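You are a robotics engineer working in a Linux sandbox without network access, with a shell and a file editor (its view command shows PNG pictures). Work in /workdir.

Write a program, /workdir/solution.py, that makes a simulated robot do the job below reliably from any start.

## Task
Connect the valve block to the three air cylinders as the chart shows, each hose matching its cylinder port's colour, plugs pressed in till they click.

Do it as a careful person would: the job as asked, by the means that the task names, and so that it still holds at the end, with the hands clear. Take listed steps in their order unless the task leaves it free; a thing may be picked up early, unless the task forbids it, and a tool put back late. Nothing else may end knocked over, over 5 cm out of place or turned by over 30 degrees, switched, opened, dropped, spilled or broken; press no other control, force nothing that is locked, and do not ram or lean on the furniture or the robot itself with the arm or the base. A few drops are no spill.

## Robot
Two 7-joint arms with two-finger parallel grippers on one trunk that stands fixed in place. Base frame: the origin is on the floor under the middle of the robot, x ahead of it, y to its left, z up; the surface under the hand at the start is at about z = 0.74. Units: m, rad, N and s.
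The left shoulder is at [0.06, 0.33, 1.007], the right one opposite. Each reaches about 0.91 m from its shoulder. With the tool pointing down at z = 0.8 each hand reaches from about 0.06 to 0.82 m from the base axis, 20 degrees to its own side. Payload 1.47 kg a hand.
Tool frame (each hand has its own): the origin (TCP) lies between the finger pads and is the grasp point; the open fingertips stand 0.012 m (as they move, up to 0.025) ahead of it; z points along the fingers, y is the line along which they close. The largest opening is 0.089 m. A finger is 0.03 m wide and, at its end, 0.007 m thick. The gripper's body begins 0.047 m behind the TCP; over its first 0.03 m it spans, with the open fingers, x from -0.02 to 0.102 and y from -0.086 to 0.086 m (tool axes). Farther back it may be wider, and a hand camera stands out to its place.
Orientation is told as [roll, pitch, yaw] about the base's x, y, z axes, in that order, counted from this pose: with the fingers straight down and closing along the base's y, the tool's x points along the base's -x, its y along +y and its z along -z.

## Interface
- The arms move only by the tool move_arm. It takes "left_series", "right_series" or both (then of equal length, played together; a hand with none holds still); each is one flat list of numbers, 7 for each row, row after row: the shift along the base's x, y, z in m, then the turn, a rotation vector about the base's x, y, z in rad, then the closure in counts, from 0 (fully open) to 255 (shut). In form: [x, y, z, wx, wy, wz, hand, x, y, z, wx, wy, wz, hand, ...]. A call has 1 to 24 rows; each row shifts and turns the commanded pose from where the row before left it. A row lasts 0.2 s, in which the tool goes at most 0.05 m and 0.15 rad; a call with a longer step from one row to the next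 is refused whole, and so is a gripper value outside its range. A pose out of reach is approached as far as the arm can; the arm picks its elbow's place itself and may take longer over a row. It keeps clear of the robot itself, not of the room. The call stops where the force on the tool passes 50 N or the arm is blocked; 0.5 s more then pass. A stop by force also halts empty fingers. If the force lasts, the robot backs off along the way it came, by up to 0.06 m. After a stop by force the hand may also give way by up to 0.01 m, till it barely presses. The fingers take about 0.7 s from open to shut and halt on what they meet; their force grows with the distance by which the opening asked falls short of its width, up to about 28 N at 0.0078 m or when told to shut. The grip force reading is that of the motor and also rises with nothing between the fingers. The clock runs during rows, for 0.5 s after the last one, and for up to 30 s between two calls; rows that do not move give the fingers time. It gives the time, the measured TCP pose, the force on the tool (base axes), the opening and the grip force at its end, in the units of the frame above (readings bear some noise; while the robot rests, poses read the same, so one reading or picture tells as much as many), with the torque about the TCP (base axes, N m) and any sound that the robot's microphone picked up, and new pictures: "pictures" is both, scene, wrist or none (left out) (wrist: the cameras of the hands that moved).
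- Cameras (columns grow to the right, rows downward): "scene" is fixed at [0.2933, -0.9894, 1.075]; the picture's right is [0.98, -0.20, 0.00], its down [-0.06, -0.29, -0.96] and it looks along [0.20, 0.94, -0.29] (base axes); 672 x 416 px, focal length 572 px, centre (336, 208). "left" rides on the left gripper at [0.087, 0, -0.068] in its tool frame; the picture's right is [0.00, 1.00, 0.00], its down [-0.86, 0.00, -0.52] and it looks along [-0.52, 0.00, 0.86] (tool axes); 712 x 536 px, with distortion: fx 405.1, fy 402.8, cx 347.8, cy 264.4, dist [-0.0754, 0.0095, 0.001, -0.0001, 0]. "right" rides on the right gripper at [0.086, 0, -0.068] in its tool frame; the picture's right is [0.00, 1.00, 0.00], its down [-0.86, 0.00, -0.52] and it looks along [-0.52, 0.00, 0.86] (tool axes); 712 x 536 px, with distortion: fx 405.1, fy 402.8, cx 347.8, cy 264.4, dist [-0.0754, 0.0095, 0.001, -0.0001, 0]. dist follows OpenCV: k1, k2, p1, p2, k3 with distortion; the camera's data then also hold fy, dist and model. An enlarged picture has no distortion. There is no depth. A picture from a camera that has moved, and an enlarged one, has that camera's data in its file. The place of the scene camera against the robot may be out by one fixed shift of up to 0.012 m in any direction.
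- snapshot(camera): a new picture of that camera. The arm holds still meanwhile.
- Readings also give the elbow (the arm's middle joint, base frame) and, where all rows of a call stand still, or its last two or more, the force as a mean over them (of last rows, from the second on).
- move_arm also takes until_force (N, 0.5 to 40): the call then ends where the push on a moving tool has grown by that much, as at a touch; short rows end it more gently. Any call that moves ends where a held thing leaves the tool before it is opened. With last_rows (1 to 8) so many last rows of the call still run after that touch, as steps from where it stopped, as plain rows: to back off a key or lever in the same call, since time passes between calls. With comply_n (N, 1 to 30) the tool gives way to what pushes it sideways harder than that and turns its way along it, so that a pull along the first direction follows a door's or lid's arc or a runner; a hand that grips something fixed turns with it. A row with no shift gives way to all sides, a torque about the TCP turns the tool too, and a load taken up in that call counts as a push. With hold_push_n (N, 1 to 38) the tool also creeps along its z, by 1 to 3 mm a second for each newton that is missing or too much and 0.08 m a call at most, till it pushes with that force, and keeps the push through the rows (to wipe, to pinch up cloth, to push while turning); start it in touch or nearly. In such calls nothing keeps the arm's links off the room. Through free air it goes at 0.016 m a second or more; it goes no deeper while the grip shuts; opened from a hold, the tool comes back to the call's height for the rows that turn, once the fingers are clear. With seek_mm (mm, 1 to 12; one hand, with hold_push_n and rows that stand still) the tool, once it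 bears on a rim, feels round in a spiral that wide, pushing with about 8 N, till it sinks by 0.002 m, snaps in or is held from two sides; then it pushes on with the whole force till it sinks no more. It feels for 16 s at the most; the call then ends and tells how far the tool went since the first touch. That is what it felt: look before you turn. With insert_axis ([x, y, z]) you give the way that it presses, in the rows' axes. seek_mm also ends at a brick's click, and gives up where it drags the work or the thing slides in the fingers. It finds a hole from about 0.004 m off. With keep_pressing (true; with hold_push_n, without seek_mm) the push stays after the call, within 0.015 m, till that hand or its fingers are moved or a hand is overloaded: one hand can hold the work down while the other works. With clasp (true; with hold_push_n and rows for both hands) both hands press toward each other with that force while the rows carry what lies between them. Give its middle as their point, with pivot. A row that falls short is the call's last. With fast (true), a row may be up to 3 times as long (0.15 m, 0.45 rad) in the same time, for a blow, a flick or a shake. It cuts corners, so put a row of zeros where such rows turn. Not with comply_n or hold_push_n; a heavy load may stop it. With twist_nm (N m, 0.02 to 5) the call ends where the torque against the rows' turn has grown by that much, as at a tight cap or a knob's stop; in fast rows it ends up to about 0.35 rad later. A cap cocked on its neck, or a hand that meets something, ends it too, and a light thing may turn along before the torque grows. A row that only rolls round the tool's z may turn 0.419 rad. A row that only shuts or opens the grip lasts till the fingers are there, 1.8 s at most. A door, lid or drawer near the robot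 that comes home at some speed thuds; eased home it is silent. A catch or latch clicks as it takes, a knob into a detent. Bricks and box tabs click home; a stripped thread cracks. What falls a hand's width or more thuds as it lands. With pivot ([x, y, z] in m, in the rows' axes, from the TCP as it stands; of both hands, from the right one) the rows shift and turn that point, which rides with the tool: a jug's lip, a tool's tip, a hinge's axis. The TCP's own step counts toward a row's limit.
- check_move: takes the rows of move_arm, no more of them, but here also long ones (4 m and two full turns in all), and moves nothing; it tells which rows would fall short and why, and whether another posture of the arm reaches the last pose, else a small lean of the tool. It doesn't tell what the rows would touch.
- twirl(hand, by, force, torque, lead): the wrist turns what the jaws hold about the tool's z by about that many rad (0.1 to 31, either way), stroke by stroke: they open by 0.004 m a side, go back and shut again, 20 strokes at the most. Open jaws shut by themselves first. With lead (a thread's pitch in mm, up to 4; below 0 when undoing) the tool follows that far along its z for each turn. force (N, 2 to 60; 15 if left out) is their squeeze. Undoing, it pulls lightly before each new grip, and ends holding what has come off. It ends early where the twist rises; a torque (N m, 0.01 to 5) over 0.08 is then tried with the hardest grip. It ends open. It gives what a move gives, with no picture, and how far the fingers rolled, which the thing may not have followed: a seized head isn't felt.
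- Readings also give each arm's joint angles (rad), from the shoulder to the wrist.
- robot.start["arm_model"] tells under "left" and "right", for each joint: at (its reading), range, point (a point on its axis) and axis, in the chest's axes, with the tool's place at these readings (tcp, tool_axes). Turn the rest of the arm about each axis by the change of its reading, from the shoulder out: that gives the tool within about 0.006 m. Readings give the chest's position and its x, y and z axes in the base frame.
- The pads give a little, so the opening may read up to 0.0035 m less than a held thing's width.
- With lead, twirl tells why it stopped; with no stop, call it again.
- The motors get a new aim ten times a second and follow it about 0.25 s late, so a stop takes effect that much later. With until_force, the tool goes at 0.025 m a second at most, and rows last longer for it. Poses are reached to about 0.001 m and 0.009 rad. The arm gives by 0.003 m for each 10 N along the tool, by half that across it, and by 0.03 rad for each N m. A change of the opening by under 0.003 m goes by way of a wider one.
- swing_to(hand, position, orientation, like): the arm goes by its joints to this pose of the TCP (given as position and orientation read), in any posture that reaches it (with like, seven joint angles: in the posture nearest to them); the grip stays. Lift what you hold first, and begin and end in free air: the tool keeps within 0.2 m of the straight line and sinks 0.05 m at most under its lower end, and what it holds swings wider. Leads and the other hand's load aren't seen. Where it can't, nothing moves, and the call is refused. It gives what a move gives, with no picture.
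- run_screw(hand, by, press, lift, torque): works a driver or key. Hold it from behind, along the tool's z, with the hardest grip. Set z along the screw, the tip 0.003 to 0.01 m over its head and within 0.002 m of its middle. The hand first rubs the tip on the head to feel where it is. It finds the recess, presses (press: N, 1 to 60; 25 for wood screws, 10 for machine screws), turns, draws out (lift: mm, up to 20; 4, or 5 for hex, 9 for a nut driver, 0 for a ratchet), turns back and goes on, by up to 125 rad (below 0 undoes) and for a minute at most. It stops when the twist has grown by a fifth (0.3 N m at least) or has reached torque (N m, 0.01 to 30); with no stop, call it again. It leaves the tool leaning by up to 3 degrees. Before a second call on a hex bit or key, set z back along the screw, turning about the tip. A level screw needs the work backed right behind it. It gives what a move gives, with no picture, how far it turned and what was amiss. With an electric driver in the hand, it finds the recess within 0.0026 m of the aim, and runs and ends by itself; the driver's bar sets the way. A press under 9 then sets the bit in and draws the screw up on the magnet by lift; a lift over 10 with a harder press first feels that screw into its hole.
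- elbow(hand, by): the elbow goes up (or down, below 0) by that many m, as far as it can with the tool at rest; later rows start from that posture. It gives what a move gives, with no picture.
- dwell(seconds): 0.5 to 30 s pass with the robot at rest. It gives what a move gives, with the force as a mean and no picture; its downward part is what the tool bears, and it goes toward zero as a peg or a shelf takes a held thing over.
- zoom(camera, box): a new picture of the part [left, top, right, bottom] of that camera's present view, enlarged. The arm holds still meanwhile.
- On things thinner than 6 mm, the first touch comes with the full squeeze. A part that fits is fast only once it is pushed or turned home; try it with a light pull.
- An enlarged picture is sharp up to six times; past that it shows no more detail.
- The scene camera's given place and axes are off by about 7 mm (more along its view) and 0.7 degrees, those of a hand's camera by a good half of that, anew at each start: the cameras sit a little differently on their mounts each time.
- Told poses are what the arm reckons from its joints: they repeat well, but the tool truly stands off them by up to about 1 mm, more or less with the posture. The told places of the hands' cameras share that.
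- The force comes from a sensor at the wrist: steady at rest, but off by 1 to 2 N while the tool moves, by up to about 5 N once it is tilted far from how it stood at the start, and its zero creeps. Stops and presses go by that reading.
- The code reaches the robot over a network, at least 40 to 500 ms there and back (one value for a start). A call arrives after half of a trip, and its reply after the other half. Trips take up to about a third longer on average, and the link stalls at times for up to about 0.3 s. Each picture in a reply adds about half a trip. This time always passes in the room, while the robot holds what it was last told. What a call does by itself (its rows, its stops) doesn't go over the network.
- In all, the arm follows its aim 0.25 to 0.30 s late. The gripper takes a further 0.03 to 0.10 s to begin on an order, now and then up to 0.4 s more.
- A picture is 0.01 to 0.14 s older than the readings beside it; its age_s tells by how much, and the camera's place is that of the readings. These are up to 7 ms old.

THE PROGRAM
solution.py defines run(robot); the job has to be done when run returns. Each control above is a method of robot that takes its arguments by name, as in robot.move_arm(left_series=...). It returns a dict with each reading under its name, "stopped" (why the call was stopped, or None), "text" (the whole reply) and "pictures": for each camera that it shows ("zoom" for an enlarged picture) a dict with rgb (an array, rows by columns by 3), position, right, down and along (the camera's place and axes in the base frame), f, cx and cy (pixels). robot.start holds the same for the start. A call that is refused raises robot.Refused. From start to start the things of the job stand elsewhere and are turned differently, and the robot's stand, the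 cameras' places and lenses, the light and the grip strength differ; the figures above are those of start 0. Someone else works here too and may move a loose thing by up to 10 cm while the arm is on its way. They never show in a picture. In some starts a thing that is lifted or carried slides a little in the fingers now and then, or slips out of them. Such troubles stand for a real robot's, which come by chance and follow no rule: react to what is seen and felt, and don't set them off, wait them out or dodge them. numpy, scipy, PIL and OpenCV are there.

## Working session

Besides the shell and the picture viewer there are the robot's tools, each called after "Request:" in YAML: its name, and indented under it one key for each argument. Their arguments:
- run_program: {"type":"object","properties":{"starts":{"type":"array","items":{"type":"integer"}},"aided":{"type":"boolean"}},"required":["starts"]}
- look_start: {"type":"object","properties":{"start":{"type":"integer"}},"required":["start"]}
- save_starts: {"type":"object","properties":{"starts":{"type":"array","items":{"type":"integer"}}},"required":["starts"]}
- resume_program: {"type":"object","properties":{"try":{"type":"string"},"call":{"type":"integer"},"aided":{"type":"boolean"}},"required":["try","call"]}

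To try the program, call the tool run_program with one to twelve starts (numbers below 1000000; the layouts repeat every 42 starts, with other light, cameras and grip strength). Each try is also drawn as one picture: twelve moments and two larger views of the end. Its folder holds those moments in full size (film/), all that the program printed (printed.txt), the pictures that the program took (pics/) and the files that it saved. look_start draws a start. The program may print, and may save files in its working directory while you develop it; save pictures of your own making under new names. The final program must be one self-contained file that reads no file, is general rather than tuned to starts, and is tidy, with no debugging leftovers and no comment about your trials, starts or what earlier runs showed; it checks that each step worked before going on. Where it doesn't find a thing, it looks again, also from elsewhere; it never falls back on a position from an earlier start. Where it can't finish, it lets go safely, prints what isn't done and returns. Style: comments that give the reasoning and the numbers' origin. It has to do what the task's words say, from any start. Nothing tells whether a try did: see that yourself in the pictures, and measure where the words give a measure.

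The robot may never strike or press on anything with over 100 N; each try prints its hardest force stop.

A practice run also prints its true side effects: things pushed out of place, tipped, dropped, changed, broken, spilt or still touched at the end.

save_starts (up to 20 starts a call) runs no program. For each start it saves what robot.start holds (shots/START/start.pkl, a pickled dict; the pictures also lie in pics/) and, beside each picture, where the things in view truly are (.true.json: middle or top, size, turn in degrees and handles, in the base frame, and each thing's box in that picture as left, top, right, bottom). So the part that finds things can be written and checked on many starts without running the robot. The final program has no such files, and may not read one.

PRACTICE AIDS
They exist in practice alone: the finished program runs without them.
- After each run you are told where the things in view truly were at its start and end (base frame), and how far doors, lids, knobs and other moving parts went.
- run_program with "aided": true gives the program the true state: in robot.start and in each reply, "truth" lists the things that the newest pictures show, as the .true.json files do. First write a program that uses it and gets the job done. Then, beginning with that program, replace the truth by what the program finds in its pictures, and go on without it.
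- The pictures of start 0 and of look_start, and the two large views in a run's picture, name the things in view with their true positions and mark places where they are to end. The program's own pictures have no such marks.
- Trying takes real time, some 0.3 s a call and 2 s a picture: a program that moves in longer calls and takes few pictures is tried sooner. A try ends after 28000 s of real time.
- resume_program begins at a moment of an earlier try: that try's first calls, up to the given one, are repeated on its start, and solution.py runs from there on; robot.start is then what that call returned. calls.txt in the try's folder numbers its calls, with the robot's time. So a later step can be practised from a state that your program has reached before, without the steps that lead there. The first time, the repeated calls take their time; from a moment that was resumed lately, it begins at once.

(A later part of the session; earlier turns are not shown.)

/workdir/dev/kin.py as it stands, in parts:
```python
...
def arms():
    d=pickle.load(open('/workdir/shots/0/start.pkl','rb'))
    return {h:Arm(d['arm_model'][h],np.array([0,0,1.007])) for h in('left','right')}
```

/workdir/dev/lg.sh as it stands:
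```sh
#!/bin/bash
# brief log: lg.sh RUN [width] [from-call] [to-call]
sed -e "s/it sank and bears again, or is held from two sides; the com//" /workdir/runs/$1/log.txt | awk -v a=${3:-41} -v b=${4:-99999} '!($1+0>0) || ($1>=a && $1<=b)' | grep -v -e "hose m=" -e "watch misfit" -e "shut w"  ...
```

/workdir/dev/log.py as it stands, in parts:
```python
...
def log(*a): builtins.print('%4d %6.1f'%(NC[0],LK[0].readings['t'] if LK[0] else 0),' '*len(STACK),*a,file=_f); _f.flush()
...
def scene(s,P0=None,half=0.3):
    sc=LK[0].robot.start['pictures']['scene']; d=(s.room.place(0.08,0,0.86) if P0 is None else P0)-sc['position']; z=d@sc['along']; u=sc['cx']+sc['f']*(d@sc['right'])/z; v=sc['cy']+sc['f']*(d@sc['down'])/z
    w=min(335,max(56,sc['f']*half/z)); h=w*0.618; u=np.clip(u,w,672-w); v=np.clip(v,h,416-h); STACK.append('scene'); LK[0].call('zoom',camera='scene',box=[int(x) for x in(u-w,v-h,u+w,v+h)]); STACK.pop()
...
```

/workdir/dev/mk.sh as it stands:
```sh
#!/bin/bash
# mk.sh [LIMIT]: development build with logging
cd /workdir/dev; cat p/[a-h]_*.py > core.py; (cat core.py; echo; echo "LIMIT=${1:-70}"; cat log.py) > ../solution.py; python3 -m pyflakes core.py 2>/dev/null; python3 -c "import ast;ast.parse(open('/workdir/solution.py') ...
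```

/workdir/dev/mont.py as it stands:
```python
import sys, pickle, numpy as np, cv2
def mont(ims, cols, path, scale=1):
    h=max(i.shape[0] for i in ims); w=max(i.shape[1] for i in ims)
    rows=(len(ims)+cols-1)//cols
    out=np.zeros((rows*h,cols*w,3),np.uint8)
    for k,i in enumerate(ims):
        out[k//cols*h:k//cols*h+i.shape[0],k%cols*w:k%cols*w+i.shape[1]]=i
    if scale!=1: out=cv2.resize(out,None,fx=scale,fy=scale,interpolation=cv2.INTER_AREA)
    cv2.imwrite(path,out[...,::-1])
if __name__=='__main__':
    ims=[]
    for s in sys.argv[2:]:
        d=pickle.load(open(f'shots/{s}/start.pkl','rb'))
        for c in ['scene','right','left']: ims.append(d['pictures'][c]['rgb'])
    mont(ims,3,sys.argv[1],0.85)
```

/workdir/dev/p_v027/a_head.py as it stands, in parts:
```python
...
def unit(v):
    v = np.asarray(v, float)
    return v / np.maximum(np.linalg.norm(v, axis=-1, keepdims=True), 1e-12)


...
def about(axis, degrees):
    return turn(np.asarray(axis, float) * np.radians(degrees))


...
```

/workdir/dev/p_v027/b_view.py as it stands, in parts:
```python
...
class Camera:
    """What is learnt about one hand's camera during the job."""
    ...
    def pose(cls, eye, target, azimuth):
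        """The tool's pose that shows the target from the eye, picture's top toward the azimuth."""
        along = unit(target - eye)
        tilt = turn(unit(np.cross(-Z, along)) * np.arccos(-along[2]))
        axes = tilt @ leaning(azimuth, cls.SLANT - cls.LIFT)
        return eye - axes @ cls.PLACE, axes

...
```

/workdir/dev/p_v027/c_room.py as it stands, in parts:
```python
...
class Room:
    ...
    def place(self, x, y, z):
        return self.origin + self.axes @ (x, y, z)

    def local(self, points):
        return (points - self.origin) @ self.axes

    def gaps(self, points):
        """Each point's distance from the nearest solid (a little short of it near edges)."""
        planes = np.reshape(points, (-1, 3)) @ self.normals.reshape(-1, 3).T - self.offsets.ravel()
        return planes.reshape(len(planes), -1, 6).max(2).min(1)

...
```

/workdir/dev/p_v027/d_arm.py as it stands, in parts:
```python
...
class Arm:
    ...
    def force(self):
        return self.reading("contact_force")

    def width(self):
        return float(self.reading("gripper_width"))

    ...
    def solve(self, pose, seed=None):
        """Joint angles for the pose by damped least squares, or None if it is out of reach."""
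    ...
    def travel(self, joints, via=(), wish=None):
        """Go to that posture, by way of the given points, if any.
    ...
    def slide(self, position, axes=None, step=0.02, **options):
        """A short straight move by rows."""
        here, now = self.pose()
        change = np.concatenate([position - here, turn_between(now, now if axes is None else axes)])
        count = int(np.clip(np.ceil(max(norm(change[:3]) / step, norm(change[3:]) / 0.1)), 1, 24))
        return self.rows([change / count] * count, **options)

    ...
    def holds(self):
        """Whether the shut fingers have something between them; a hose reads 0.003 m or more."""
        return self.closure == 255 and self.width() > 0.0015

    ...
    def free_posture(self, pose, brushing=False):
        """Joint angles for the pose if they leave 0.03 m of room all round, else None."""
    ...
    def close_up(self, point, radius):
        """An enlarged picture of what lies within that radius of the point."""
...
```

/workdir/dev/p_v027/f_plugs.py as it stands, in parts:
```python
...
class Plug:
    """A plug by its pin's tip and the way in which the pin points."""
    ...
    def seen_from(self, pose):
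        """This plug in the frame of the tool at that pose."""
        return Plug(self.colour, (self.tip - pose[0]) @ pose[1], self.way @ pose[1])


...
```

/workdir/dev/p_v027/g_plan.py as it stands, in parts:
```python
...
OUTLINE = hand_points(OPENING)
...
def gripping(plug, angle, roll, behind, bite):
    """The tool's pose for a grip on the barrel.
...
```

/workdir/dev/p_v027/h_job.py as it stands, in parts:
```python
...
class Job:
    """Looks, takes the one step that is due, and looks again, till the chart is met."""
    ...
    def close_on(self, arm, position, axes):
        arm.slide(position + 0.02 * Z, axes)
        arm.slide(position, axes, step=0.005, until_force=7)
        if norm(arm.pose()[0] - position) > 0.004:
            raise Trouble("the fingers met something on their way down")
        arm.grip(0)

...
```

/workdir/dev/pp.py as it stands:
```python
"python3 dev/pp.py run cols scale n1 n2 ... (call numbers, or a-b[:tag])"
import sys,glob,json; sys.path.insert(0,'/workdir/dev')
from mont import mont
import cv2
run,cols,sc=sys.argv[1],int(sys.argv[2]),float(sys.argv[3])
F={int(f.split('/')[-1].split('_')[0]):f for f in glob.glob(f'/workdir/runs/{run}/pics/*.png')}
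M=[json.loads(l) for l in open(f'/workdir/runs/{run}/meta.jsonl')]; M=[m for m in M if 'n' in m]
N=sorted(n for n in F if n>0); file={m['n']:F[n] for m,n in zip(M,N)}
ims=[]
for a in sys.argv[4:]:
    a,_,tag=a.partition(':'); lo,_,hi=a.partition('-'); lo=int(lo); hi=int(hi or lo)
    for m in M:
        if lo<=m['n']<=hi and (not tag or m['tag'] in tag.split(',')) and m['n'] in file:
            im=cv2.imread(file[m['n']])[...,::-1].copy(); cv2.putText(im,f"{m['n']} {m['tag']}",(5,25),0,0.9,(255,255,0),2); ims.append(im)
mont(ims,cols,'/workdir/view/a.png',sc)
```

View /workdir/view/a.png

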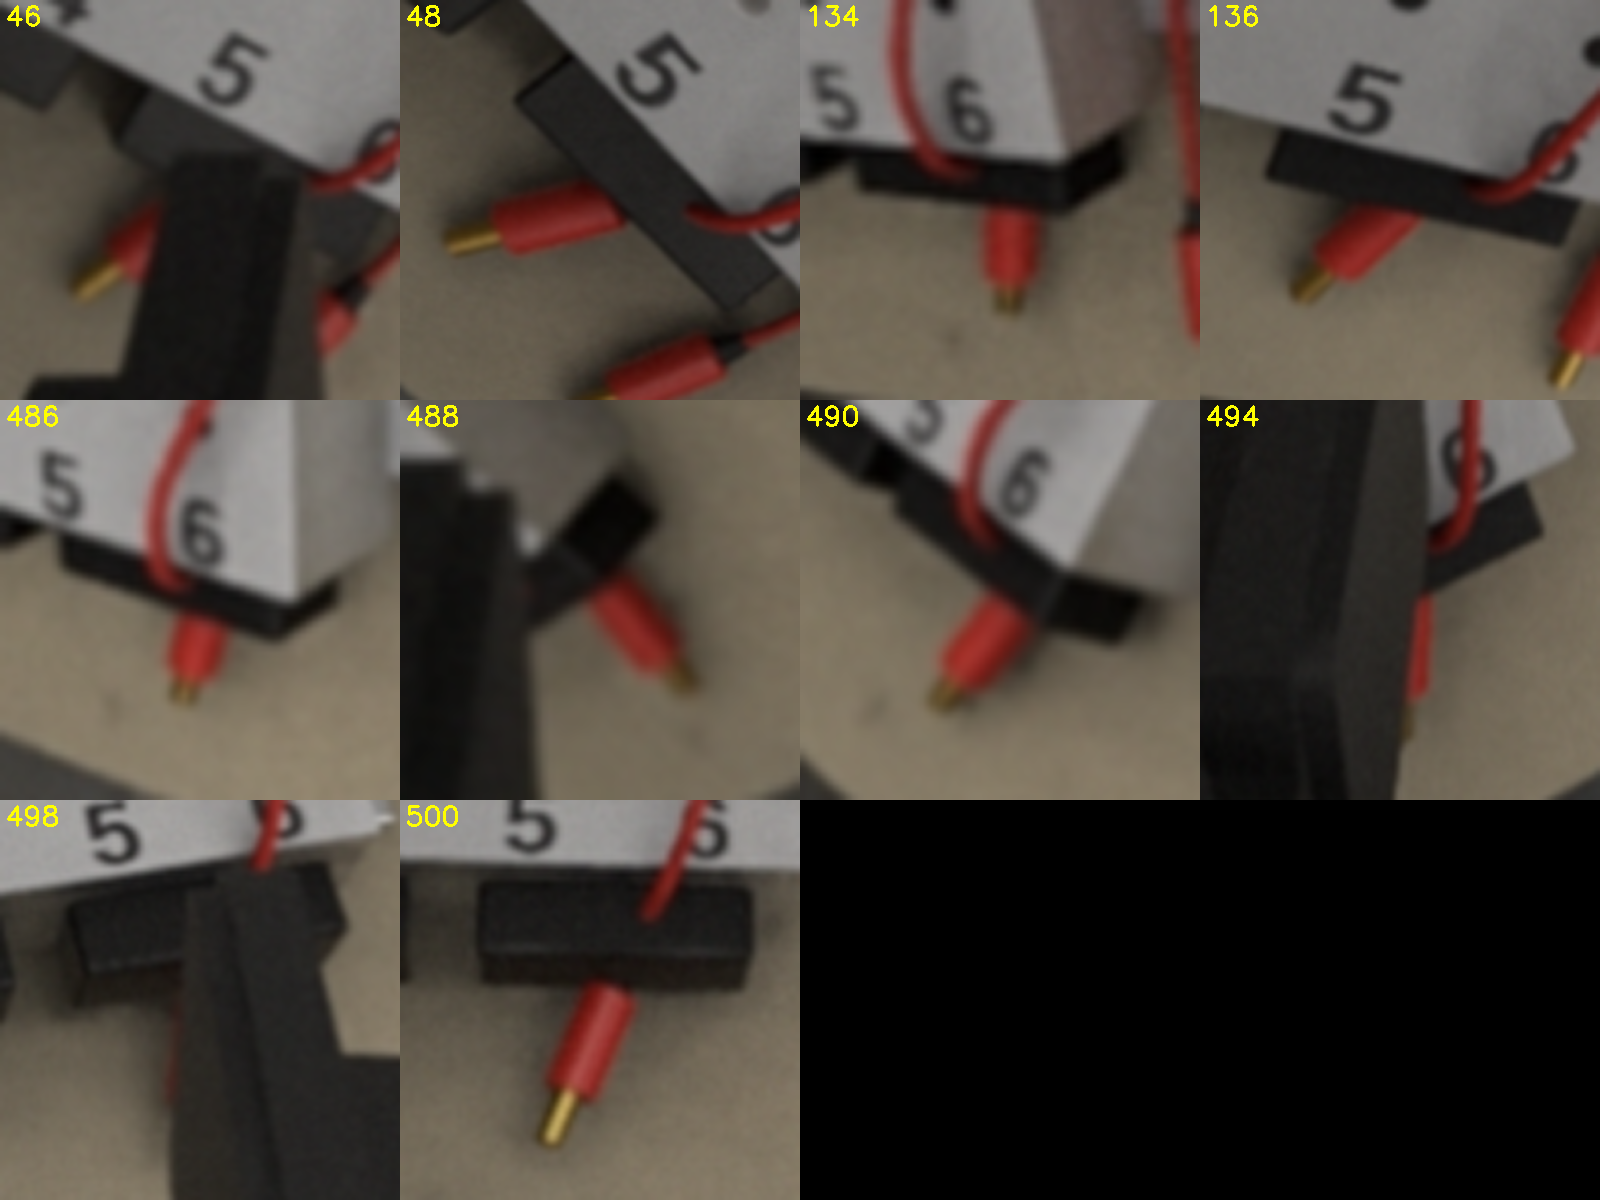

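```bash
cd /workdir/dev; ./lg.sh 027_start13 200 41 160; ls /workdir/runs/027_start13 /workdir/shots | head -80; cat /workdir/runs/027_start1/* 2>/dev/null | head
```

```text
 42 63.1 [-0.7 -1.8 3.9 5.1 -1.8 0.4 -1.6 -2.9 -1.3 1.3 0.3 0.2 -0. -2.3]
 42 63.1 [-0.6 0.5 2.7 -4. 1.5 -4.3 1.7 -1.2 0.2 0.6 -0.2 -0.4 0.1 -2.6]
 42 63.1 [(red, (valve, 1), (red, 0)), (blue, (valve, 2), (blue, 2)), (red, (valve, 5), (red, 1)), (blue, (valve, 0), (blue, 1)), (red, (red, 2), (valve, 4)), (blue, (blue, 0), (valve, 3))]
 42 63.1 look red
 54 79.2 look blue
 67 102.4 shift (red, < [ 0.493 -0.03 0.747] [-0.96 0.28 -0. ] 0.79>, 0.2)
 74 126.1 STOP move_arm stopped in row 8 (right hand): F changed by as much as was asked [] [-1.1, 0.9, -1.8]
 76 132.5 TROUBLE the hose is caught somewhere
 77 134.8 look red
 89 151.8 connect (6, (valve, 1))
 89 151.8 take_plug (right, < [ 0.528 -0.088 0.747] [-0.95 0.3 -0. ] 0.68>, angle 56)
 105 226.3 felt right 50s 0.03/3/1 0.01/1/1 0.02/2/0 0.14/1/1 0.25/1/1 0.10/1/0 0.29/3/1 0.01/1/1
 105 226.3 press_in ((valve, 1), 20)
 121 248.4 PRESS right True depth 14.4 off along -1.0 across -0.5 Fend [2.4 2.8 3.6] | 4/0 4/4 5/4 10/4 11/6 12/8 13/10 13/12 17/12S 17/4
 127 257.4 look red
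 142 281.7 free end [(valve, 1)] [([0.11, -0.21, 0.75], [0.2, -0.9, -0.3])]
 142 281.7 shift (red, < [ 0.498 -0.042 0.747] [-1. 0.04 -0. ] 0.72>, 0.2)
 146 302.5 felt right 21s 0.10/2/0
 151 315.4 STOP move_arm stopped in row 10 (right hand): F changed by as much as was asked [] [-1.4, 0.9, -2.2]
 153 324.9 TROUBLE the hose is caught somewhere
 154 327.2 look red
 157 342.0 felt right 15s 0.02/2/1 0.01/1/0
/workdir/runs/027_start13:
calls.txt
film
film.png
log.txt
meta.jsonl
pics
printed.txt
solution.py

/workdir/shots:
0
1
10
1000
11
12
13
14
15
16
17
18
19
2
20
21
22
23
24
25
26
27
28
29
3
30
31
32
33
34
35
36
37
38
39
4
40
41
42
43
5
5000
6
7
77777
8
84
9
   7   15.9     furnish [0.532 0.1   0.   ] [0.2695 0.1888 0.743 ]
  42   74.8     furnish [0.5279 0.096  0.0014] [0.2693 0.1903 0.743 ]
  42   74.8    [-2.3 -0.9  4.8 -4.8 -3.  -7.3 -1.2 -2.3  0.3  0.6  0.1  0.4  0.3 -2.5]
  42   74.8    [-4.9  3.4  0.9 -2.1 -4.7 -0.4  1.5 -3.5 -0.3  1.4  0.1  0.1 -0.3 -3.2]
  42   74.8    [('red', ('valve', 1), ('red', 0)), ('blue', ('valve', 2), ('blue', 2)), ('red', ('valve', 5), ('red', 1)), ('blue', ('valve', 0), ('blue', 1)), ('red', ('red', 2), ('valve', 4)), ('blue', ('blue', 0), ('valve', 3))]
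  42   74.8    look red
  54   96.5      hose m=60 < [ 0.618 -0.119  0.747] [-0.77 -0.64 -0.  ] 0.60> < [ 0.648 -0.155  0.747] [-0.77 -0.64 -0.  ] 0.67>  top 0.75
  54   96.5      hose m=44 < [ 0.484 -0.116  0.747] [-0.86 -0.5  -0.  ] 0.65> < [ 0.509 -0.156  0.747] [-0.85 -0.52 -0.  ] 0.67>  top 0.75
  54   96.5      hose m=44 < [ 0.52  -0.33   0.747] [-0.9   0.44 -0.  ] 0.73> < [ 0.498 -0.372  0.747] [-0.9   0.44 -0.  ] 0.93>  top 0.75
  54   96.5    look blue
```

```bash
cd /workdir/dev; python3 pp.py 027_start13 2 1.1 43-54; ./lg.sh 027_start13 220 410 600 | grep -v -e felt -e look | head -60
```

```text
 416 989.4 shift (red, < [ 0.507 -0.036 0.747] [-0.98 0.21 -0. ] 0.65>, 0.2)
 425 1022.2 STOP move_arm stopped in row 6 (right hand): F changed by as much as was asked [] [-2.4, 0.5, -2.4]
 427 1028.4 TROUBLE the hose is caught somewhere
 441 1054.8 connect (4, (valve, 5))
 441 1054.8 shift (red, < [0.505 0.018 0.748] [-0.92 0.38 -0.13] 0.74>, 0.012)
 450 1101.3 STOP move_arm stopped in row 11 (right hand): F changed by as much as was asked [] [-2.7, 1.5, -3.2]
 452 1111.2 TROUBLE the hose is caught somewhere
 466 1142.1 connect (4, (valve, 5))
 466 1142.1 take_plug (right, < [ 0.521 -0.067 0.747] [-1. 0.09 -0. ] 0.76>, angle 56)
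 479 1191.6 STOP move_arm stopped in row 6 (right hand): F changed by as much as was asked [] [-1.9, 3.1, -4.5]
 480 1195.4 lay_down (right)
 500 1233.2 connect (4, (valve, 5))
 500 1233.2 take_plug (right, < [ 0.591 -0.163 0.747] [-0.3 0.95 -0. ] 0.73>, angle 56)
 510 1289.6 STOP move_arm stopped in row 7 (right hand): F changed by as much as was asked [] [-0.3, 1.9, -2.7]
 511 1294.2 lay_down (right)
 517 1322.7 STOP move_arm stopped in row 4 (right hand): F changed by as much as was asked [] [-0.6, -0.2, 2.6]
 519 1325.4 laid [ 0.5766 -0.1424 0.8361]
 532 1344.8 shift (red, < [ 0.562 -0.121 0.747] [ 0.02 1. -0. ] 0.72>, 0.2)
 541 1390.0 STOP move_arm stopped in row 6 (right hand): F changed by as much as was asked [] [-2.3, 0.8, -2.0]
 543 1395.6 TROUBLE the hose is caught somewhere
 559 1426.1 shift (red, < [ 0.578 -0.129 0.747] [-0.01 1. -0. ] 0.63>, 0.2)
 568 1468.3 STOP move_arm stopped in row 6 (right hand): F changed by as much as was asked [] [-1.9, 0.4, -1.7]
 570 1473.6 TROUBLE the hose is caught somewhere
 586 1504.0 shift (red, < [ 0.585 -0.13 0.747] [-0.01 1. -0. ] 0.68>, 0.2)
 595 1550.5 STOP move_arm stopped in row 6 (right hand): F changed by as much as was asked [] [-2.2, 0.5, -1.5]
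 597 1555.8 TROUBLE the hose is caught somewhere
```

View /workdir/view/a.png

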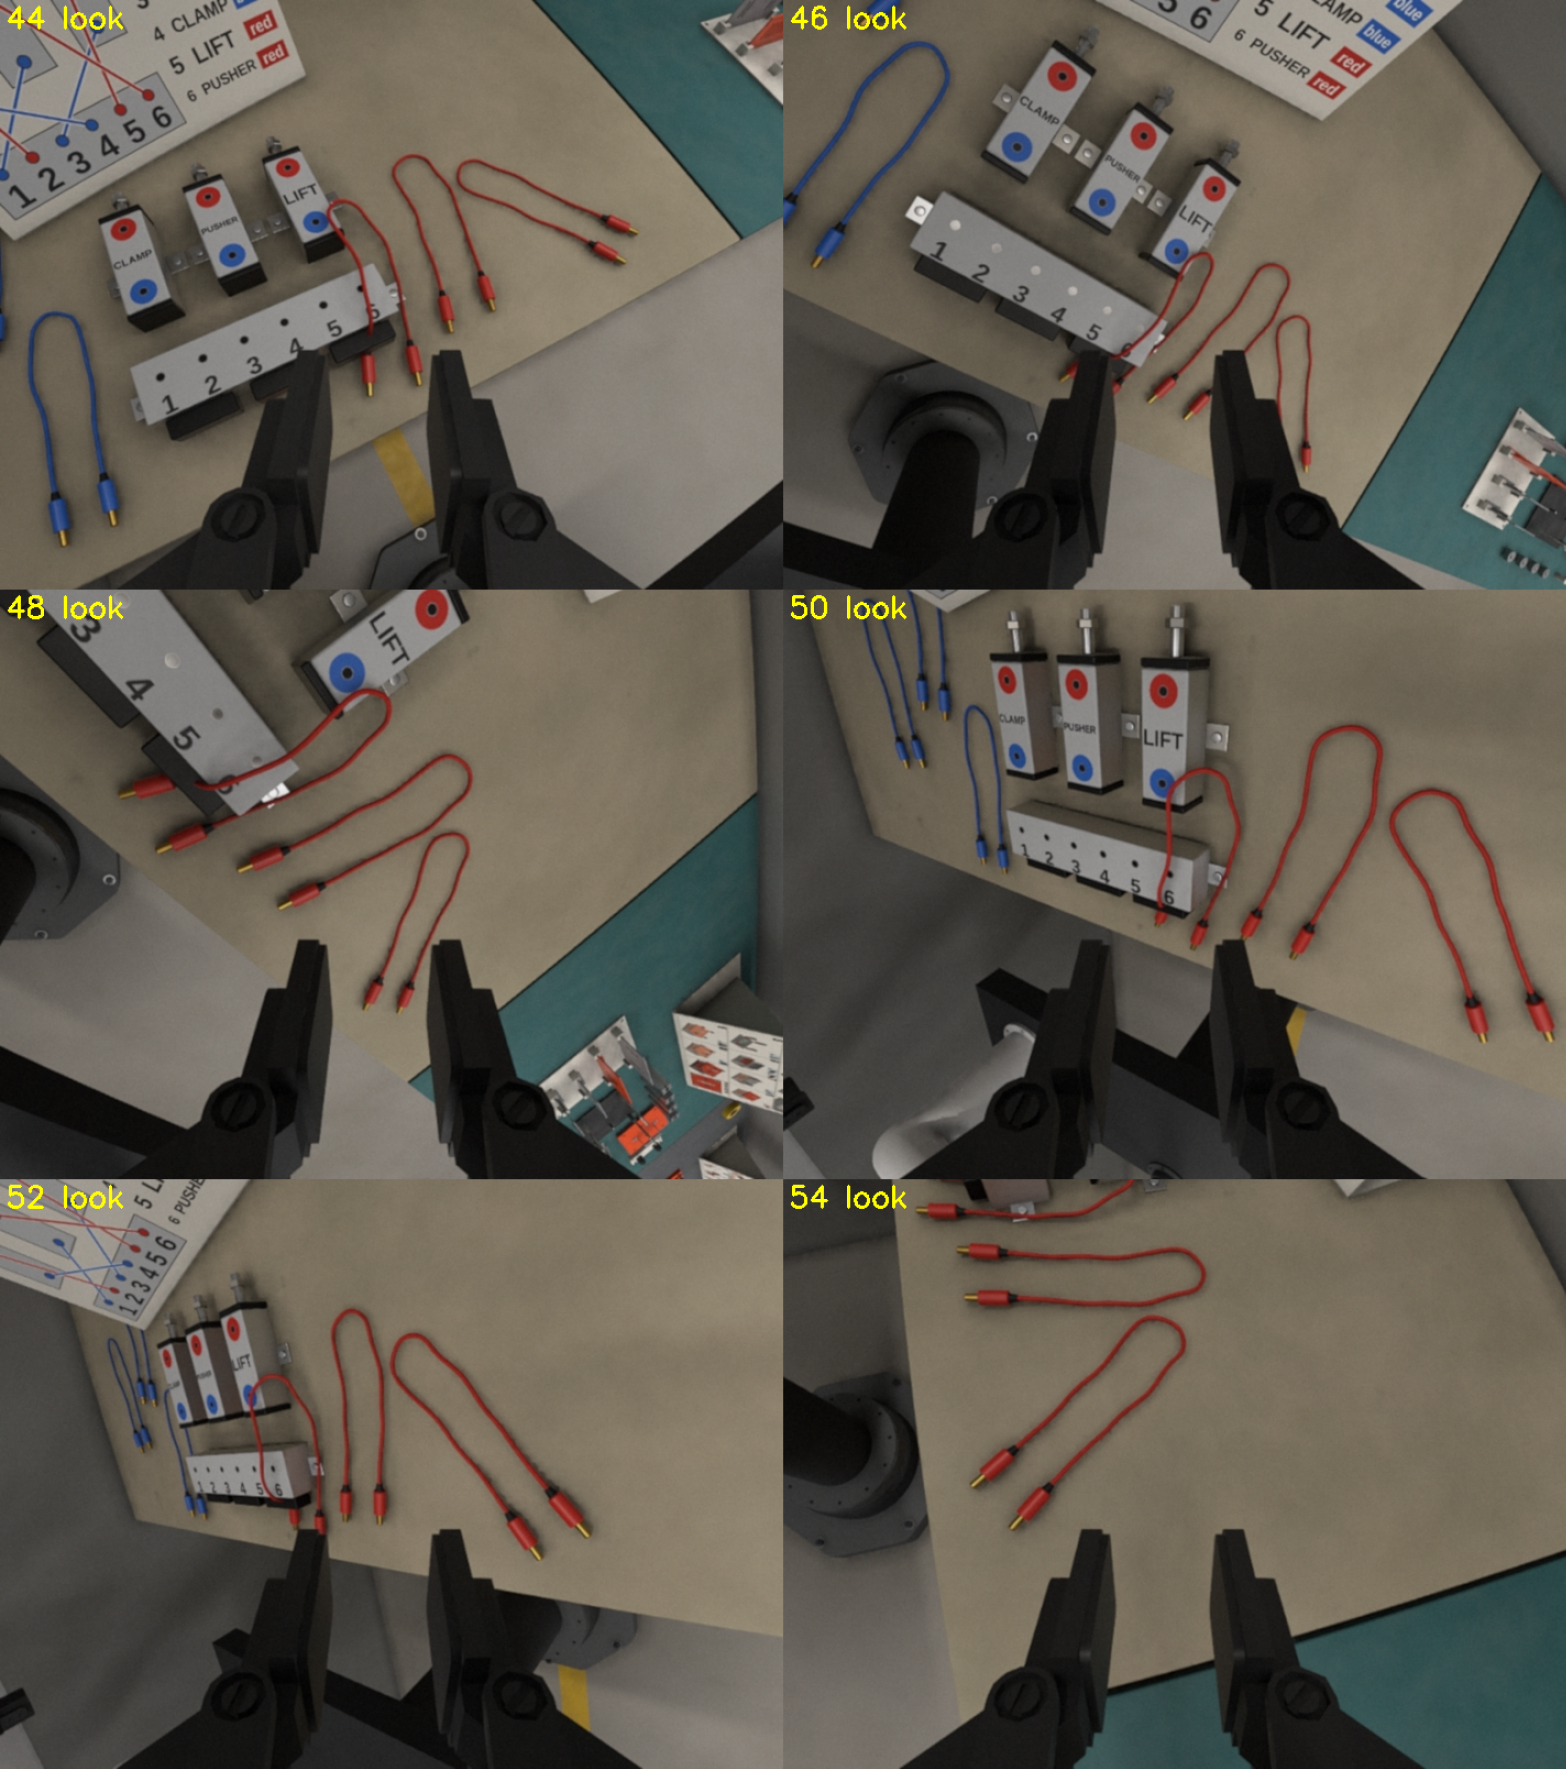

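```bash
cd /workdir/dev; sed -n '68,78p;442,453p' /workdir/runs/027_start13/calls.txt | cut -c1-260; awk '$1>=441 && $1<=452' /workdir/runs/027_start13/log.txt | cut -c1-200; cat off.py
```

```text
68 113.9 s swing_to
69 116.2 s swing_to
70 116.3 s zoom
71 117.5 s move_arm
72 119.0 s move_arm
73 120.2 s move_arm
74 126.1 s move_arm
75 131.5 s move_arm
76 132.5 s move_arm
77 134.8 s move_arm
78 137.3 s swing_to
442 1076.2 s swing_to
443 1079.5 s swing_to
444 1081.6 s swing_to
445 1086.5 s move_arm
446 1086.8 s zoom
447 1089.3 s move_arm
448 1091.0 s move_arm
449 1092.2 s move_arm
450 1101.3 s move_arm
451 1110.0 s move_arm
452 1111.2 s move_arm
453 1113.7 s move_arm
 441 1054.8      hose m=12 <('valve', 1) [0.578 0.16  0.794] [-0. -0. -1.] 0.00> <('red', 0) [0.75  0.192 0.794] [-0. -0. -1.] 0.00>  top 0.84
 441 1054.8      hose m=10 < [ 0.514 -0.04   0.747] [-0.95  0.32 -0.  ] 0.68> < [0.505 0.018 0.748] [-0.92  0.38 -0.13] 0.74>  top 0.77
 441 1054.8      hose m=41 < [ 0.532 -0.344  0.747] [-0.81 -0.59 -0.  ] 0.69> < [ 0.508 -0.304  0.747] [-0.86 -0.51 -0.  ] 0.72>  top 0.75
 441 1054.8      rises v1:0.5/1.3 r0:-1.0/1.0 v2:1.0/0.9 b2:-1.0/1.2
 441 1054.8    connect (4, ('valve', 5))
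 441 1054.8     shift ('red', '< [0.505 0.018 0.748] [-0.92  0.38 -0.13] 0.74>', 0.012)
 445 1086.5        felt right 32s 0.12/2/1
 449 1092.2        shut w 0.0035 F [-0.2  0.4 -0.1]
 450 1101.3      STOP move_arm stopped in row 11 (right hand): the force on the tool changed by as much as was asked; the commanded pose now lies on the row's line, as far along as the tool got [] [-2
 452 1111.2    TROUBLE the hose is caught somewhere
"Offline replay of a logged run."
import sys,glob,json,pickle,time,re; sys.path.insert(0,'/workdir/dev')
from core import *
from mont import mont
np.set_printoptions(precision=4,suppress=True,linewidth=200)
def load(f):
    p=json.load(open(f[:-4]+'.json')); p['rgb']=cv2.imread(f)[...,::-1].copy(); return p
class Fake:
    class Refused(Exception): pass
    def __init__(s): s.start=pickle.load(open('/workdir/shots/0/start.pkl','rb'))
class Run:
    def __init__(s,run):
        s.dir=f'/workdir/runs/{run}'; F={int(f.split('/')[-1].split('_')[0]):f for f in glob.glob(s.dir+'/pics/*.png')}
        s.all=M=[json.loads(l) for l in open(s.dir+'/meta.jsonl')]; s.M=[m for m in M if 'n' in m]
        for m,n in zip(s.M,sorted(n for n in F if n>0)): m['file']=F[n]
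        s.by={m['n']:m for m in s.M}
        robot=Fake()
        for m in M:
            if 'model' in m: robot.start['arm_model']=m['model']; robot.start['chest position']=m['chest']
        s.job=Job(robot); s.room=s.job.room; s.arm={a.name:a for a in s.job.arms.values()}; s.link=s.arm['left'].link
        for c in M:
            if 'cal' in c:
                for h,e,k in zip(('left','right'),c['cal'][1:],c['cast']): s.arm[h].camera.error=np.array(e); s.arm[h].camera.cast=k
                s.room.clear(); s.room.add_fixture(*c['cal'][0]); s.room.add_chart(np.array(c['chart'][0]),np.array(c['chart'][1]),Chart.WIDTH,Chart.HEIGHT)
        s.looks=[m for m in M if 'look' in m]
        if len(s.arm['left'].camera.error)==13:
            import os
            c=[c for c in M if 'cal' in c][-1]; f=s.dir+'/cal14.pkl'
            for a in s.arm.values(): a.camera.error=np.zeros(14)
            if not os.path.exists(f):
                place=calibrate([s.view(m['n']) for m in s.M if m['tag']=='survey'][2:],np.array(c['cal'][0])); pickle.dump((place,[a.camera.error for a in s.arm.values()]),open(f,'wb'))
            place,E=pickle.load(open(f,'rb'))
            for a,e in zip(s.arm.values(),E): a.camera.error=e
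            s.room.clear(); s.room.add_fixture(*place); s.room.add_chart(np.array(c['chart'][0]),np.array(c['chart'][1]),Chart.WIDTH,Chart.HEIGHT)
    def at(s,n):
        "State as of picture n (readings) and the last look before it"
        m=s.by[max(k for k in s.by if k<=n)]; s.link.readings.update(m['r'])
        L=[l for l in s.looks if l['upto']<=n]
        if L:
            l=L[-1]; j=s.job; j.seated={(a,b):c for a,b,c in l['seated']}; j.hoses={c:[] for c in COLOURS}
            for h in l['hoses']:
                P=[Plug(c,t,w,tuple(p) if p else None) for c,t,w,p in h['plugs']]; j.hoses[P[0].colour].append(Hose(P,np.array(h['course']),h['margin']))
            j.note_obstacles()
        return s.job
    def view(s,n):
        m=s.by[n]; s.link.readings.update(m['r']); p=load(m['file']); v=s.arm[m['camera']].view(p); v.n=n
        v.rgb=p['rgb'] if p.get('dist') is None else cv2.undistort(p['rgb'],v.lens,np.array(p['dist'])); return v
    def look_ns(s,k):
        l=s.looks[k]; return [m['n'] for m in s.M if m['n']<=l['upto'] and m['tag']=='look'][-l['views']:]
    def truth(s,ns):
        P=[]
        for n in ns:
            T=s.by[n]['r'].get('truth') or []; T=T['things'] if isinstance(T,dict) else T; h=None
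            for t in T:
                if 'plug' in t['name']:
                    a=np.radians(t['yaw']-90); d=np.radians(90-t['tilt']); u=np.array([np.cos(a)*np.cos(d),np.sin(a)*np.cos(d),-np.sin(d)])
                    p=Plug(t['name'].split()[0],np.array(t['centre'])+0.021*u,u); p.hose=h; p.raw=t
                    if all(norm(p.at(.021)-o.at(.021))>0.004 for o in P): P.append(p)
                else: h=np.array(t['centre'])
        return P
def draw(v,plugs=(),curves=()):
    im=v.rgb.copy()
    for k,c in enumerate(curves): cv2.polylines(im,[(v.project(c)[0]*4).astype(np.int32)],False,[(0,255,0),(255,255,0),(0,255,255),(255,0,255),(255,255,255),(255,128,0)][k%6],1,cv2.LINE_AA,2)
    for p in plugs:
        a,b=(v.project(p.at(np.array([0,.05])))[0]*4).astype(int); cv2.line(im,tuple(map(int,a)),tuple(map(int,b)),(255,255,255),1,cv2.LINE_AA,2); cv2.circle(im,tuple(map(int,a)),8,(0,255,0),-1,cv2.LINE_AA,2)
    cv2.putText(im,str(v.n),(5,25),0,0.9,(255,255,0),2)
    return im
```

```bash
cd /workdir/dev; cat > x4.py <<'E'
def run(robot):
  try:
    job=Job(robot); arm=job.arms['red']; w=arm.other; room=job.room
    spot=room.place(-0.055,-0.10,0.765)
    for az in (0,20,-20,40,-40):
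        q=w.free_posture(Camera.pose(room.place(-0.22,0.05,0.95),spot,az))
        if q is not None: w.travel(q); break
    STACK.append('x'); w.close_up(spot,0.07)
    start=arm.pose()[0]; log('at',room.local(start),arm.width())
    for goal,f in [((-0.045,-0.36,0.80),8),((-0.045,-0.36,0.80),14),((-0.045,-0.36,0.80),20),((-0.2,-0.30,0.85),14),((-0.2,-0.30,0.85),20),((-0.1,-0.12,1.05),14),((-0.1,-0.12,1.05),20)]:
        r=arm.slide(room.place(*goal),until_force=f); log(goal,f,room.local(arm.pose()[0]),arm.force(),arm.width(),r['stopped'])
        w.close_up(spot,0.07)
        if not r['stopped']: break
        arm.slide(arm.pose()[0]+0.03*unit(spot-arm.pose()[0]))
    scene(job)
  except Exception: log('CRASH',traceback.format_exc())
E
python3 rs.py 027_start13 73 5 x4.py
```

```text
1962 core.py
{}
```

Request:
resume_program:
  try: "027_start13"
  call: 73
  aided: true

```text
start 13: the program ran to its end; ended at 167 s after 24 calls; force stops 0; side effects: air hose red1 a on the floor; air hose red1 b on the floor; air hose red0 is still touched; picture: runs/028_start13/film.png
truly, at the start (base frame, m): blue air hose middle [0.623, 0.306, 0.743]; blue hose plug middle [0.498, 0.337, 0.747], turned -93.0 degrees; blue hose plug middle [0.496, 0.29, 0.747], turned -93.0 degrees; red air hose middle [0.602, -0.032, 0.769]; red hose plug middle [0.498, 0.019, 0.747], turned -102.0 degrees; red hose plug middle [0.486, -0.029, 0.747], turned -106.0 degrees; blue air hose middle [0.84, 0.368, 0.743]; blue hose plug middle [0.72, 0.403, 0.747], turned -103.0 degrees; blue hose plug middle [0.71, 0.358, 0.747], turned -103.0 degrees; blue air hose middle [0.755, 0.487, 0.743]; blue hose plug middle [0.627, 0.491, 0.747], turned -81.0 degrees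; blue hose plug middle [0.634, 0.445, 0.747], turned -81.0 degrees; red air hose middle [0.645, -0.141, 0.743]; red hose plug middle [0.521, -0.088, 0.747], turned -107.0 degrees; red hose plug middle [0.522, -0.142, 0.747], turned -104.0 degrees; red air hose middle [0.617, -0.257, 0.743]
truly, at the end (base frame, m): blue air hose middle [0.623, 0.306, 0.743]; blue hose plug middle [0.498, 0.337, 0.747], turned -93.0 degrees; blue hose plug middle [0.496, 0.29, 0.747], turned -93.0 degrees; red air hose middle [0.486, -0.038, 0.854]; red hose plug middle [0.498, 0.019, 0.747], turned -103.0 degrees; red hose plug middle [0.451, -0.049, 0.763], turned -177.0 degrees; blue air hose middle [0.84, 0.368, 0.743]; blue hose plug middle [0.72, 0.403, 0.747], turned -103.0 degrees; blue hose plug middle [0.71, 0.358, 0.747], turned -103.0 degrees; blue air hose middle [0.755, 0.487, 0.743]; blue hose plug middle [0.627, 0.491, 0.747], turned -81.0 degrees; blue hose plug middle [0.634, 0.445, 0.747], turned -81.0 degrees; red air hose middle [0.373, -0.191, 0.003]; red hose plug middle [0.463, -0.085, 0.007], turned 149.0 degrees; red hose plug middle [0.352, -0.06, 0.007], turned -179.0 degrees; red air hose middle [0.617, -0.257, 0.743]
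```

```bash
cd /workdir/dev; cut -c1-230 /workdir/runs/028_start13/log.txt; python3 pp.py 028_start13 3 0.7 0-999
```

```text
  73  120.2   furnish [0.5780356506200489, 0.0967420655248696, 0.0014096632006424643] [0.2448 0.2265 0.743 ]
  73  120.2   [('red', ('valve', 1), ('red', 0)), ('blue', ('valve', 2), ('blue', 2)), ('red', ('valve', 5), ('red', 1)), ('blue', ('valve', 0), ('blue', 1)), ('red', ('red', 2), ('valve', 4)), ('blue', ('blue', 0), ('valve', 3))]
  75  124.8    at [ 0.0855 -0.1539  0.7771] 0.0035
  76  132.8    STOP move_arm stopped in row 10 (right hand): the force on the tool changed by as much as was asked; the commanded pose now lies on the row's line, as far along as the tool got [] [-0.2, 3.3, -0.2]
  76  132.8    (-0.045, -0.36, 0.8) 8 [-0.0067 -0.2889  0.7933] [-0.2  3.3 -0.2] 0.0035 stopped in row 10 (right hand): the force on the tool changed by as much as was asked; the commanded pose now lies on the row's line, as far a
  79  137.2    STOP move_arm stopped in row 4 (right hand): the force on the tool changed by as much as was asked; the commanded pose now lies on the row's line, as far along as the tool got [] [0.1, 3.8, -0.3]
  79  137.2    (-0.045, -0.36, 0.8) 14 [-0.0323 -0.2986  0.7944] [ 0.1  3.8 -0.3] 0.0035 stopped in row 4 (right hand): the force on the tool changed by as much as was asked; the commanded pose now lies on the row's line, as far a
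  82  141.3    STOP move_arm stopped in row 4 (right hand): the force on the tool changed by as much as was asked; the commanded pose now lies on the row's line, as far along as the tool got [] [0.5, 4.0, -0.4]
  82  141.3    (-0.045, -0.36, 0.8) 20 [-0.0435 -0.3018  0.7944] [ 0.5  4.  -0.4] 0.0035 stopped in row 4 (right hand): the force on the tool changed by as much as was asked; the commanded pose now lies on the row's line, as far a
  85  147.8    STOP move_arm stopped in row 7 (right hand): the force on the tool changed by as much as was asked; the commanded pose now lies on the row's line, as far along as the tool got [] [2.4, 3.1, -0.9]
  85  147.8    (-0.2, -0.3, 0.85) 14 [-0.1408 -0.2834  0.8273] [ 2.4  3.1 -0.9] 0.0035 stopped in row 7 (right hand): the force on the tool changed by as much as was asked; the commanded pose now lies on the row's line, as far alo
  88  151.9    STOP move_arm stopped in row 4 (right hand): the force on the tool changed by as much as was asked; the commanded pose now lies on the row's line, as far along as the tool got [] [2.6, 4.0, -1.7]
  88  151.9    (-0.2, -0.3, 0.85) 20 [-0.162  -0.2716  0.8358] [ 2.6  4.  -1.7] 0.0035 stopped in row 4 (right hand): the force on the tool changed by as much as was asked; the commanded pose now lies on the row's line, as far alo
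  90  153.2    STOP move_arm  ['heard: thud, thud, thud'] [0.6, 0.5, -0.1]
  91  161.2    STOP move_arm stopped in row 10 (right hand): the force on the tool changed by as much as was asked; the commanded pose now lies on the row's line, as far along as the tool got [] [1.7, 1.5, -4.2]
  91  161.2    (-0.1, -0.12, 1.05) 14 [-0.1168 -0.1629  0.9679] [ 1.7  1.5 -4.2] 0.0035 stopped in row 10 (right hand): the force on the tool changed by as much as was asked; the commanded pose now lies on the row's line, as far a
  94  165.6    STOP move_arm stopped in row 4 (right hand): the force on the tool changed by as much as was asked; the commanded pose now lies on the row's line, as far along as the tool got [] [1.3, 1.0, -3.8]
  94  165.6    (-0.1, -0.12, 1.05) 20 [-0.1068 -0.1391  0.978 ] [ 1.3  1.  -3.8] 0.0035 stopped in row 4 (right hand): the force on the tool changed by as much as was asked; the commanded pose now lies on the row's line, as far al
```

View /workdir/view/a.png

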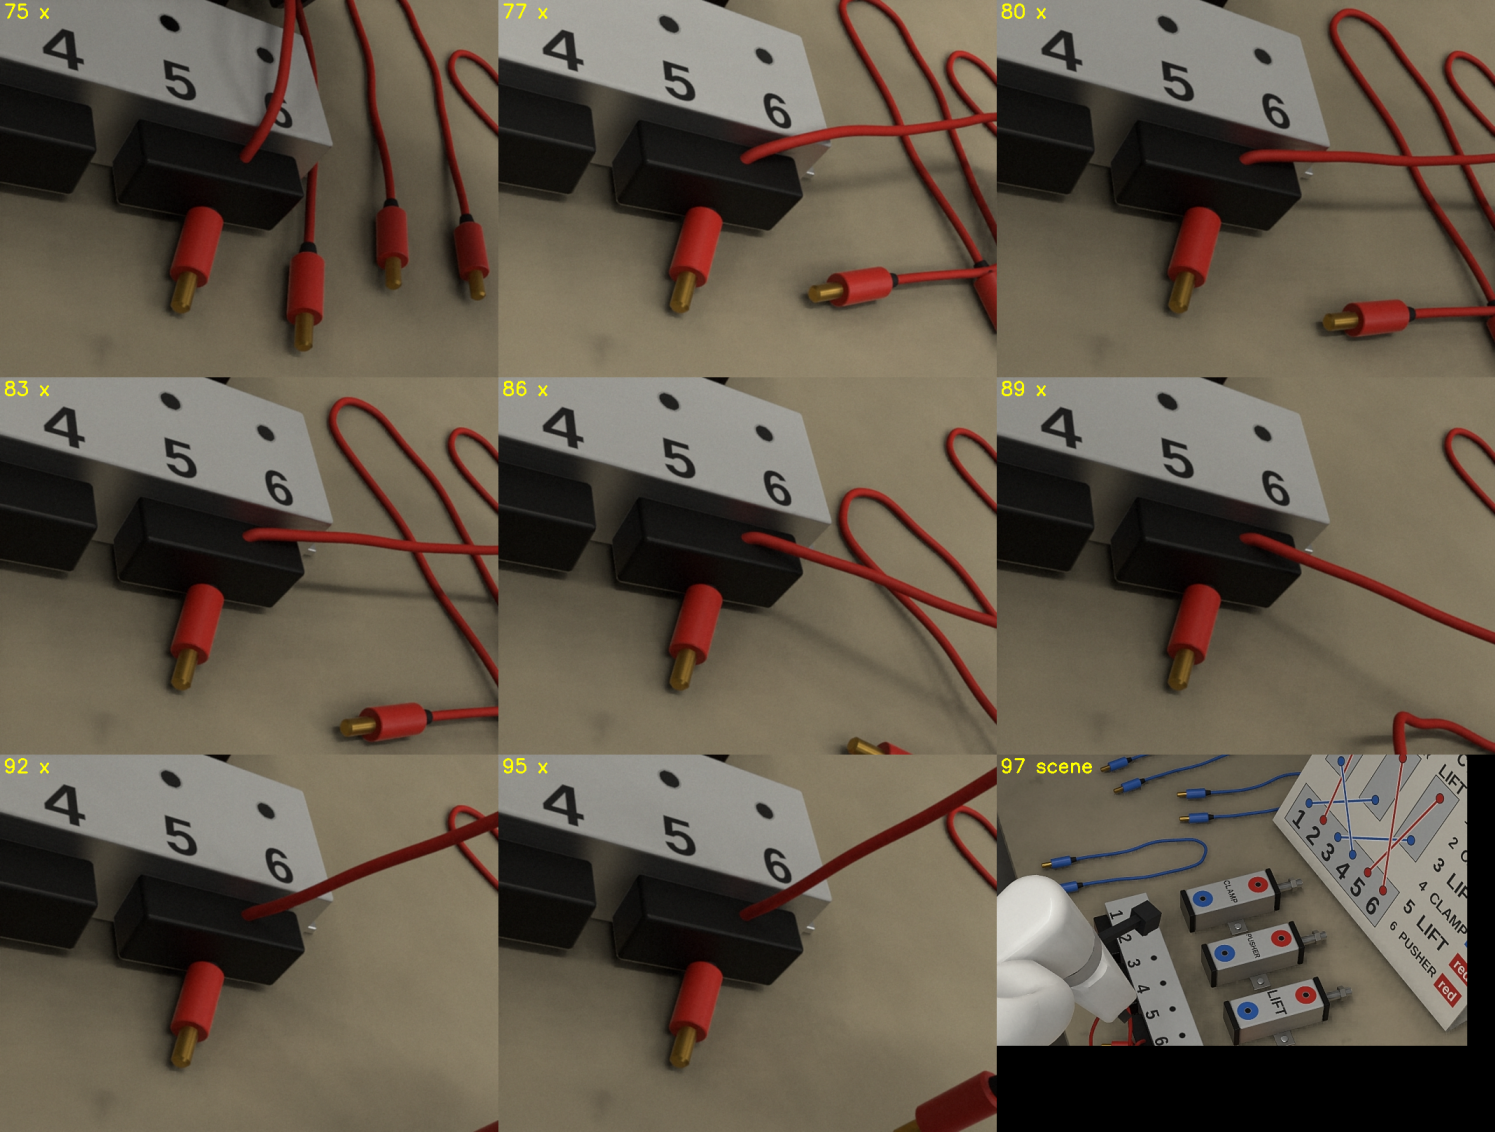

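```bash
cd /workdir/dev; cat > x4.py <<'E'
def run(robot):
  try:
    job=Job(robot); arm=job.arms['red']; w=arm.other; room=job.room
    spot=room.place(-0.055,-0.085,0.765)
    plug=Plug('red',np.array([0.498,0.019,0.747])+0.021*about(Z,-192)@X,about(Z,-192)@X)
    pose=gripping(plug,115,0,-0.004,0.0056); log('gap',room.gaps(pose[0]+OUTLINE@pose[1].T).min(),plug.seen_from(pose).tip)
    arm.travel(arm.solve((pose[0]+0.05*Z,pose[1])))
    for az in (0,20,-20,40,-40,60,-60):
        q=w.free_posture(Camera.pose(room.place(-0.10,0.20,0.92),spot,az))
        if q is not None: w.travel(q); break
    STACK.append('x'); w.close_up(spot,0.07)
    job.close_on(arm,*pose)
    start=arm.pose()[0]; log('at',room.local(start),arm.width())
    for goal,f in [((-0.03,0,0),10),((-0.03,0,0),18),((-0.03,0,0),25),((-0.03,0,0.06),18),((-0.03,0,0.06),25),((-0.03,-0.06,0.08),18),((-0.03,-0.06,0.08),25),((0.02,-0.1,0.15),18),((0.02,-0.1,0.15),25)]:
        r=arm.slide(start+goal,step=0.005,until_force=f); log(goal,f,arm.pose()[0]-start,arm.force(),arm.width(),(r['stopped'] or '')[:90])
        w.close_up(spot,0.07)
        if not arm.holds(): break
    scene(job)
  except Exception: log('CRASH',traceback.format_exc())
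E
python3 rs.py 027_start13 67 5 x4.py
```

```text
1962 core.py
{}
```

Request:
resume_program:
  try: "027_start13"
  call: 67
  aided: true

```text
start 13: the program ran to its end; ended at 103 s after 0 calls; force stops 0; side effects: none; picture: runs/029_start13/film.png
truly, at the start (base frame, m): blue air hose middle [0.623, 0.306, 0.743]; blue hose plug middle [0.498, 0.337, 0.747], turned -93.0 degrees; blue hose plug middle [0.496, 0.29, 0.747], turned -93.0 degrees; red air hose middle [0.602, -0.032, 0.769]; red hose plug middle [0.498, 0.019, 0.747], turned -102.0 degrees; red hose plug middle [0.486, -0.029, 0.747], turned -106.0 degrees; blue air hose middle [0.84, 0.368, 0.743]; blue hose plug middle [0.72, 0.403, 0.747], turned -103.0 degrees; blue hose plug middle [0.71, 0.358, 0.747], turned -103.0 degrees; blue air hose middle [0.755, 0.487, 0.743]; blue hose plug middle [0.627, 0.491, 0.747], turned -81.0 degrees; blue hose plug middle [0.634, 0.445, 0.747], turned -81.0 degrees; red air hose middle [0.645, -0.141, 0.743]; red hose plug middle [0.521, -0.088, 0.747], turned -107.0 degrees; red hose plug middle [0.522, -0.142, 0.747], turned -104.0 degrees; red air hose middle [0.617, -0.257, 0.743]
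truly, at the end (base frame, m): blue air hose middle [0.623, 0.306, 0.743]; blue hose plug middle [0.498, 0.337, 0.747], turned -93.0 degrees; blue hose plug middle [0.496, 0.29, 0.747], turned -93.0 degrees; red air hose middle [0.602, -0.032, 0.769]; red hose plug middle [0.498, 0.019, 0.747], turned -102.0 degrees; red hose plug middle [0.486, -0.029, 0.747], turned -106.0 degrees; blue air hose middle [0.84, 0.368, 0.743]; blue hose plug middle [0.72, 0.403, 0.747], turned -103.0 degrees; blue hose plug middle [0.71, 0.358, 0.747], turned -103.0 degrees; blue air hose middle [0.755, 0.487, 0.743]; blue hose plug middle [0.627, 0.491, 0.747], turned -81.0 degrees; blue hose plug middle [0.634, 0.445, 0.747], turned -81.0 degrees; red air hose middle [0.645, -0.141, 0.743]; red hose plug middle [0.521, -0.088, 0.747], turned -107.0 degrees; red hose plug middle [0.522, -0.142, 0.747], turned -104.0 degrees; red air hose middle [0.617, -0.257, 0.743]
```

```bash
cd /workdir/dev; grep -v STOP /workdir/runs/029_start13/log.txt | cut -c1-200; python3 pp.py 029_start13 3 0.7 0-999
```

```text
  67  102.6   furnish [0.5780356506200489, 0.0967420655248696, 0.0014096632006424643] [0.2448 0.2265 0.743 ]
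  67  102.6   [('red', ('valve', 1), ('red', 0)), ('blue', ('valve', 2), ('blue', 2)), ('red', ('valve', 5), ('red', 1)), ('blue', ('valve', 0), ('blue', 1)), ('red', ('red', 2), ('valve', 4)), ('blue
  67  102.6   gap 0.001395841887309901 [-0.0217 -0.      0.0157]
  67  102.6     travel: the right arm has no free way there [-0.27 -0.43  1.1 ] to [-0.09 -0.08  0.82]
  67  102.6   CRASH Traceback (most recent call last):
  File "solution.py", line 2118, in run
    arm.travel(arm.solve((pose[0]+0.05*Z,pose[1])))
    ~~~~~~~~~~^^^^^^^^^^^^^^^^^^^^^^^^^^^^^^^^^^^^^
  File "solution.py", line 2075, in travel
    try: return _travel(s,q,*a)
                ~~~~~~~^^^^^^^^
  File "solution.py", line 532, in travel
    for stop in self.route(joints, via, wish):
                ~~~~~~~~~~^^^^^^^^^^^^^^^^^^^
  File "solution.py", line 524, in route
    raise Refusal(f"the {self.name} arm has no free way there")
<run_path>.Refusal: the right arm has no free way there
Traceback (most recent call last):
  File "/workdir/dev/pp.py", line 15, in <module>
    mont(ims,cols,'/workdir/view/a.png',sc)
    ~~~~^^^^^^^^^^^^^^^^^^^^^^^^^^^^^^^^^^^
  File "/workdir/dev/mont.py", line 3, in mont
    h=max(i.shape[0] for i in ims); w=max(i.shape[1] for i in ims)
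ValueError: max() iterable argument is empty
```

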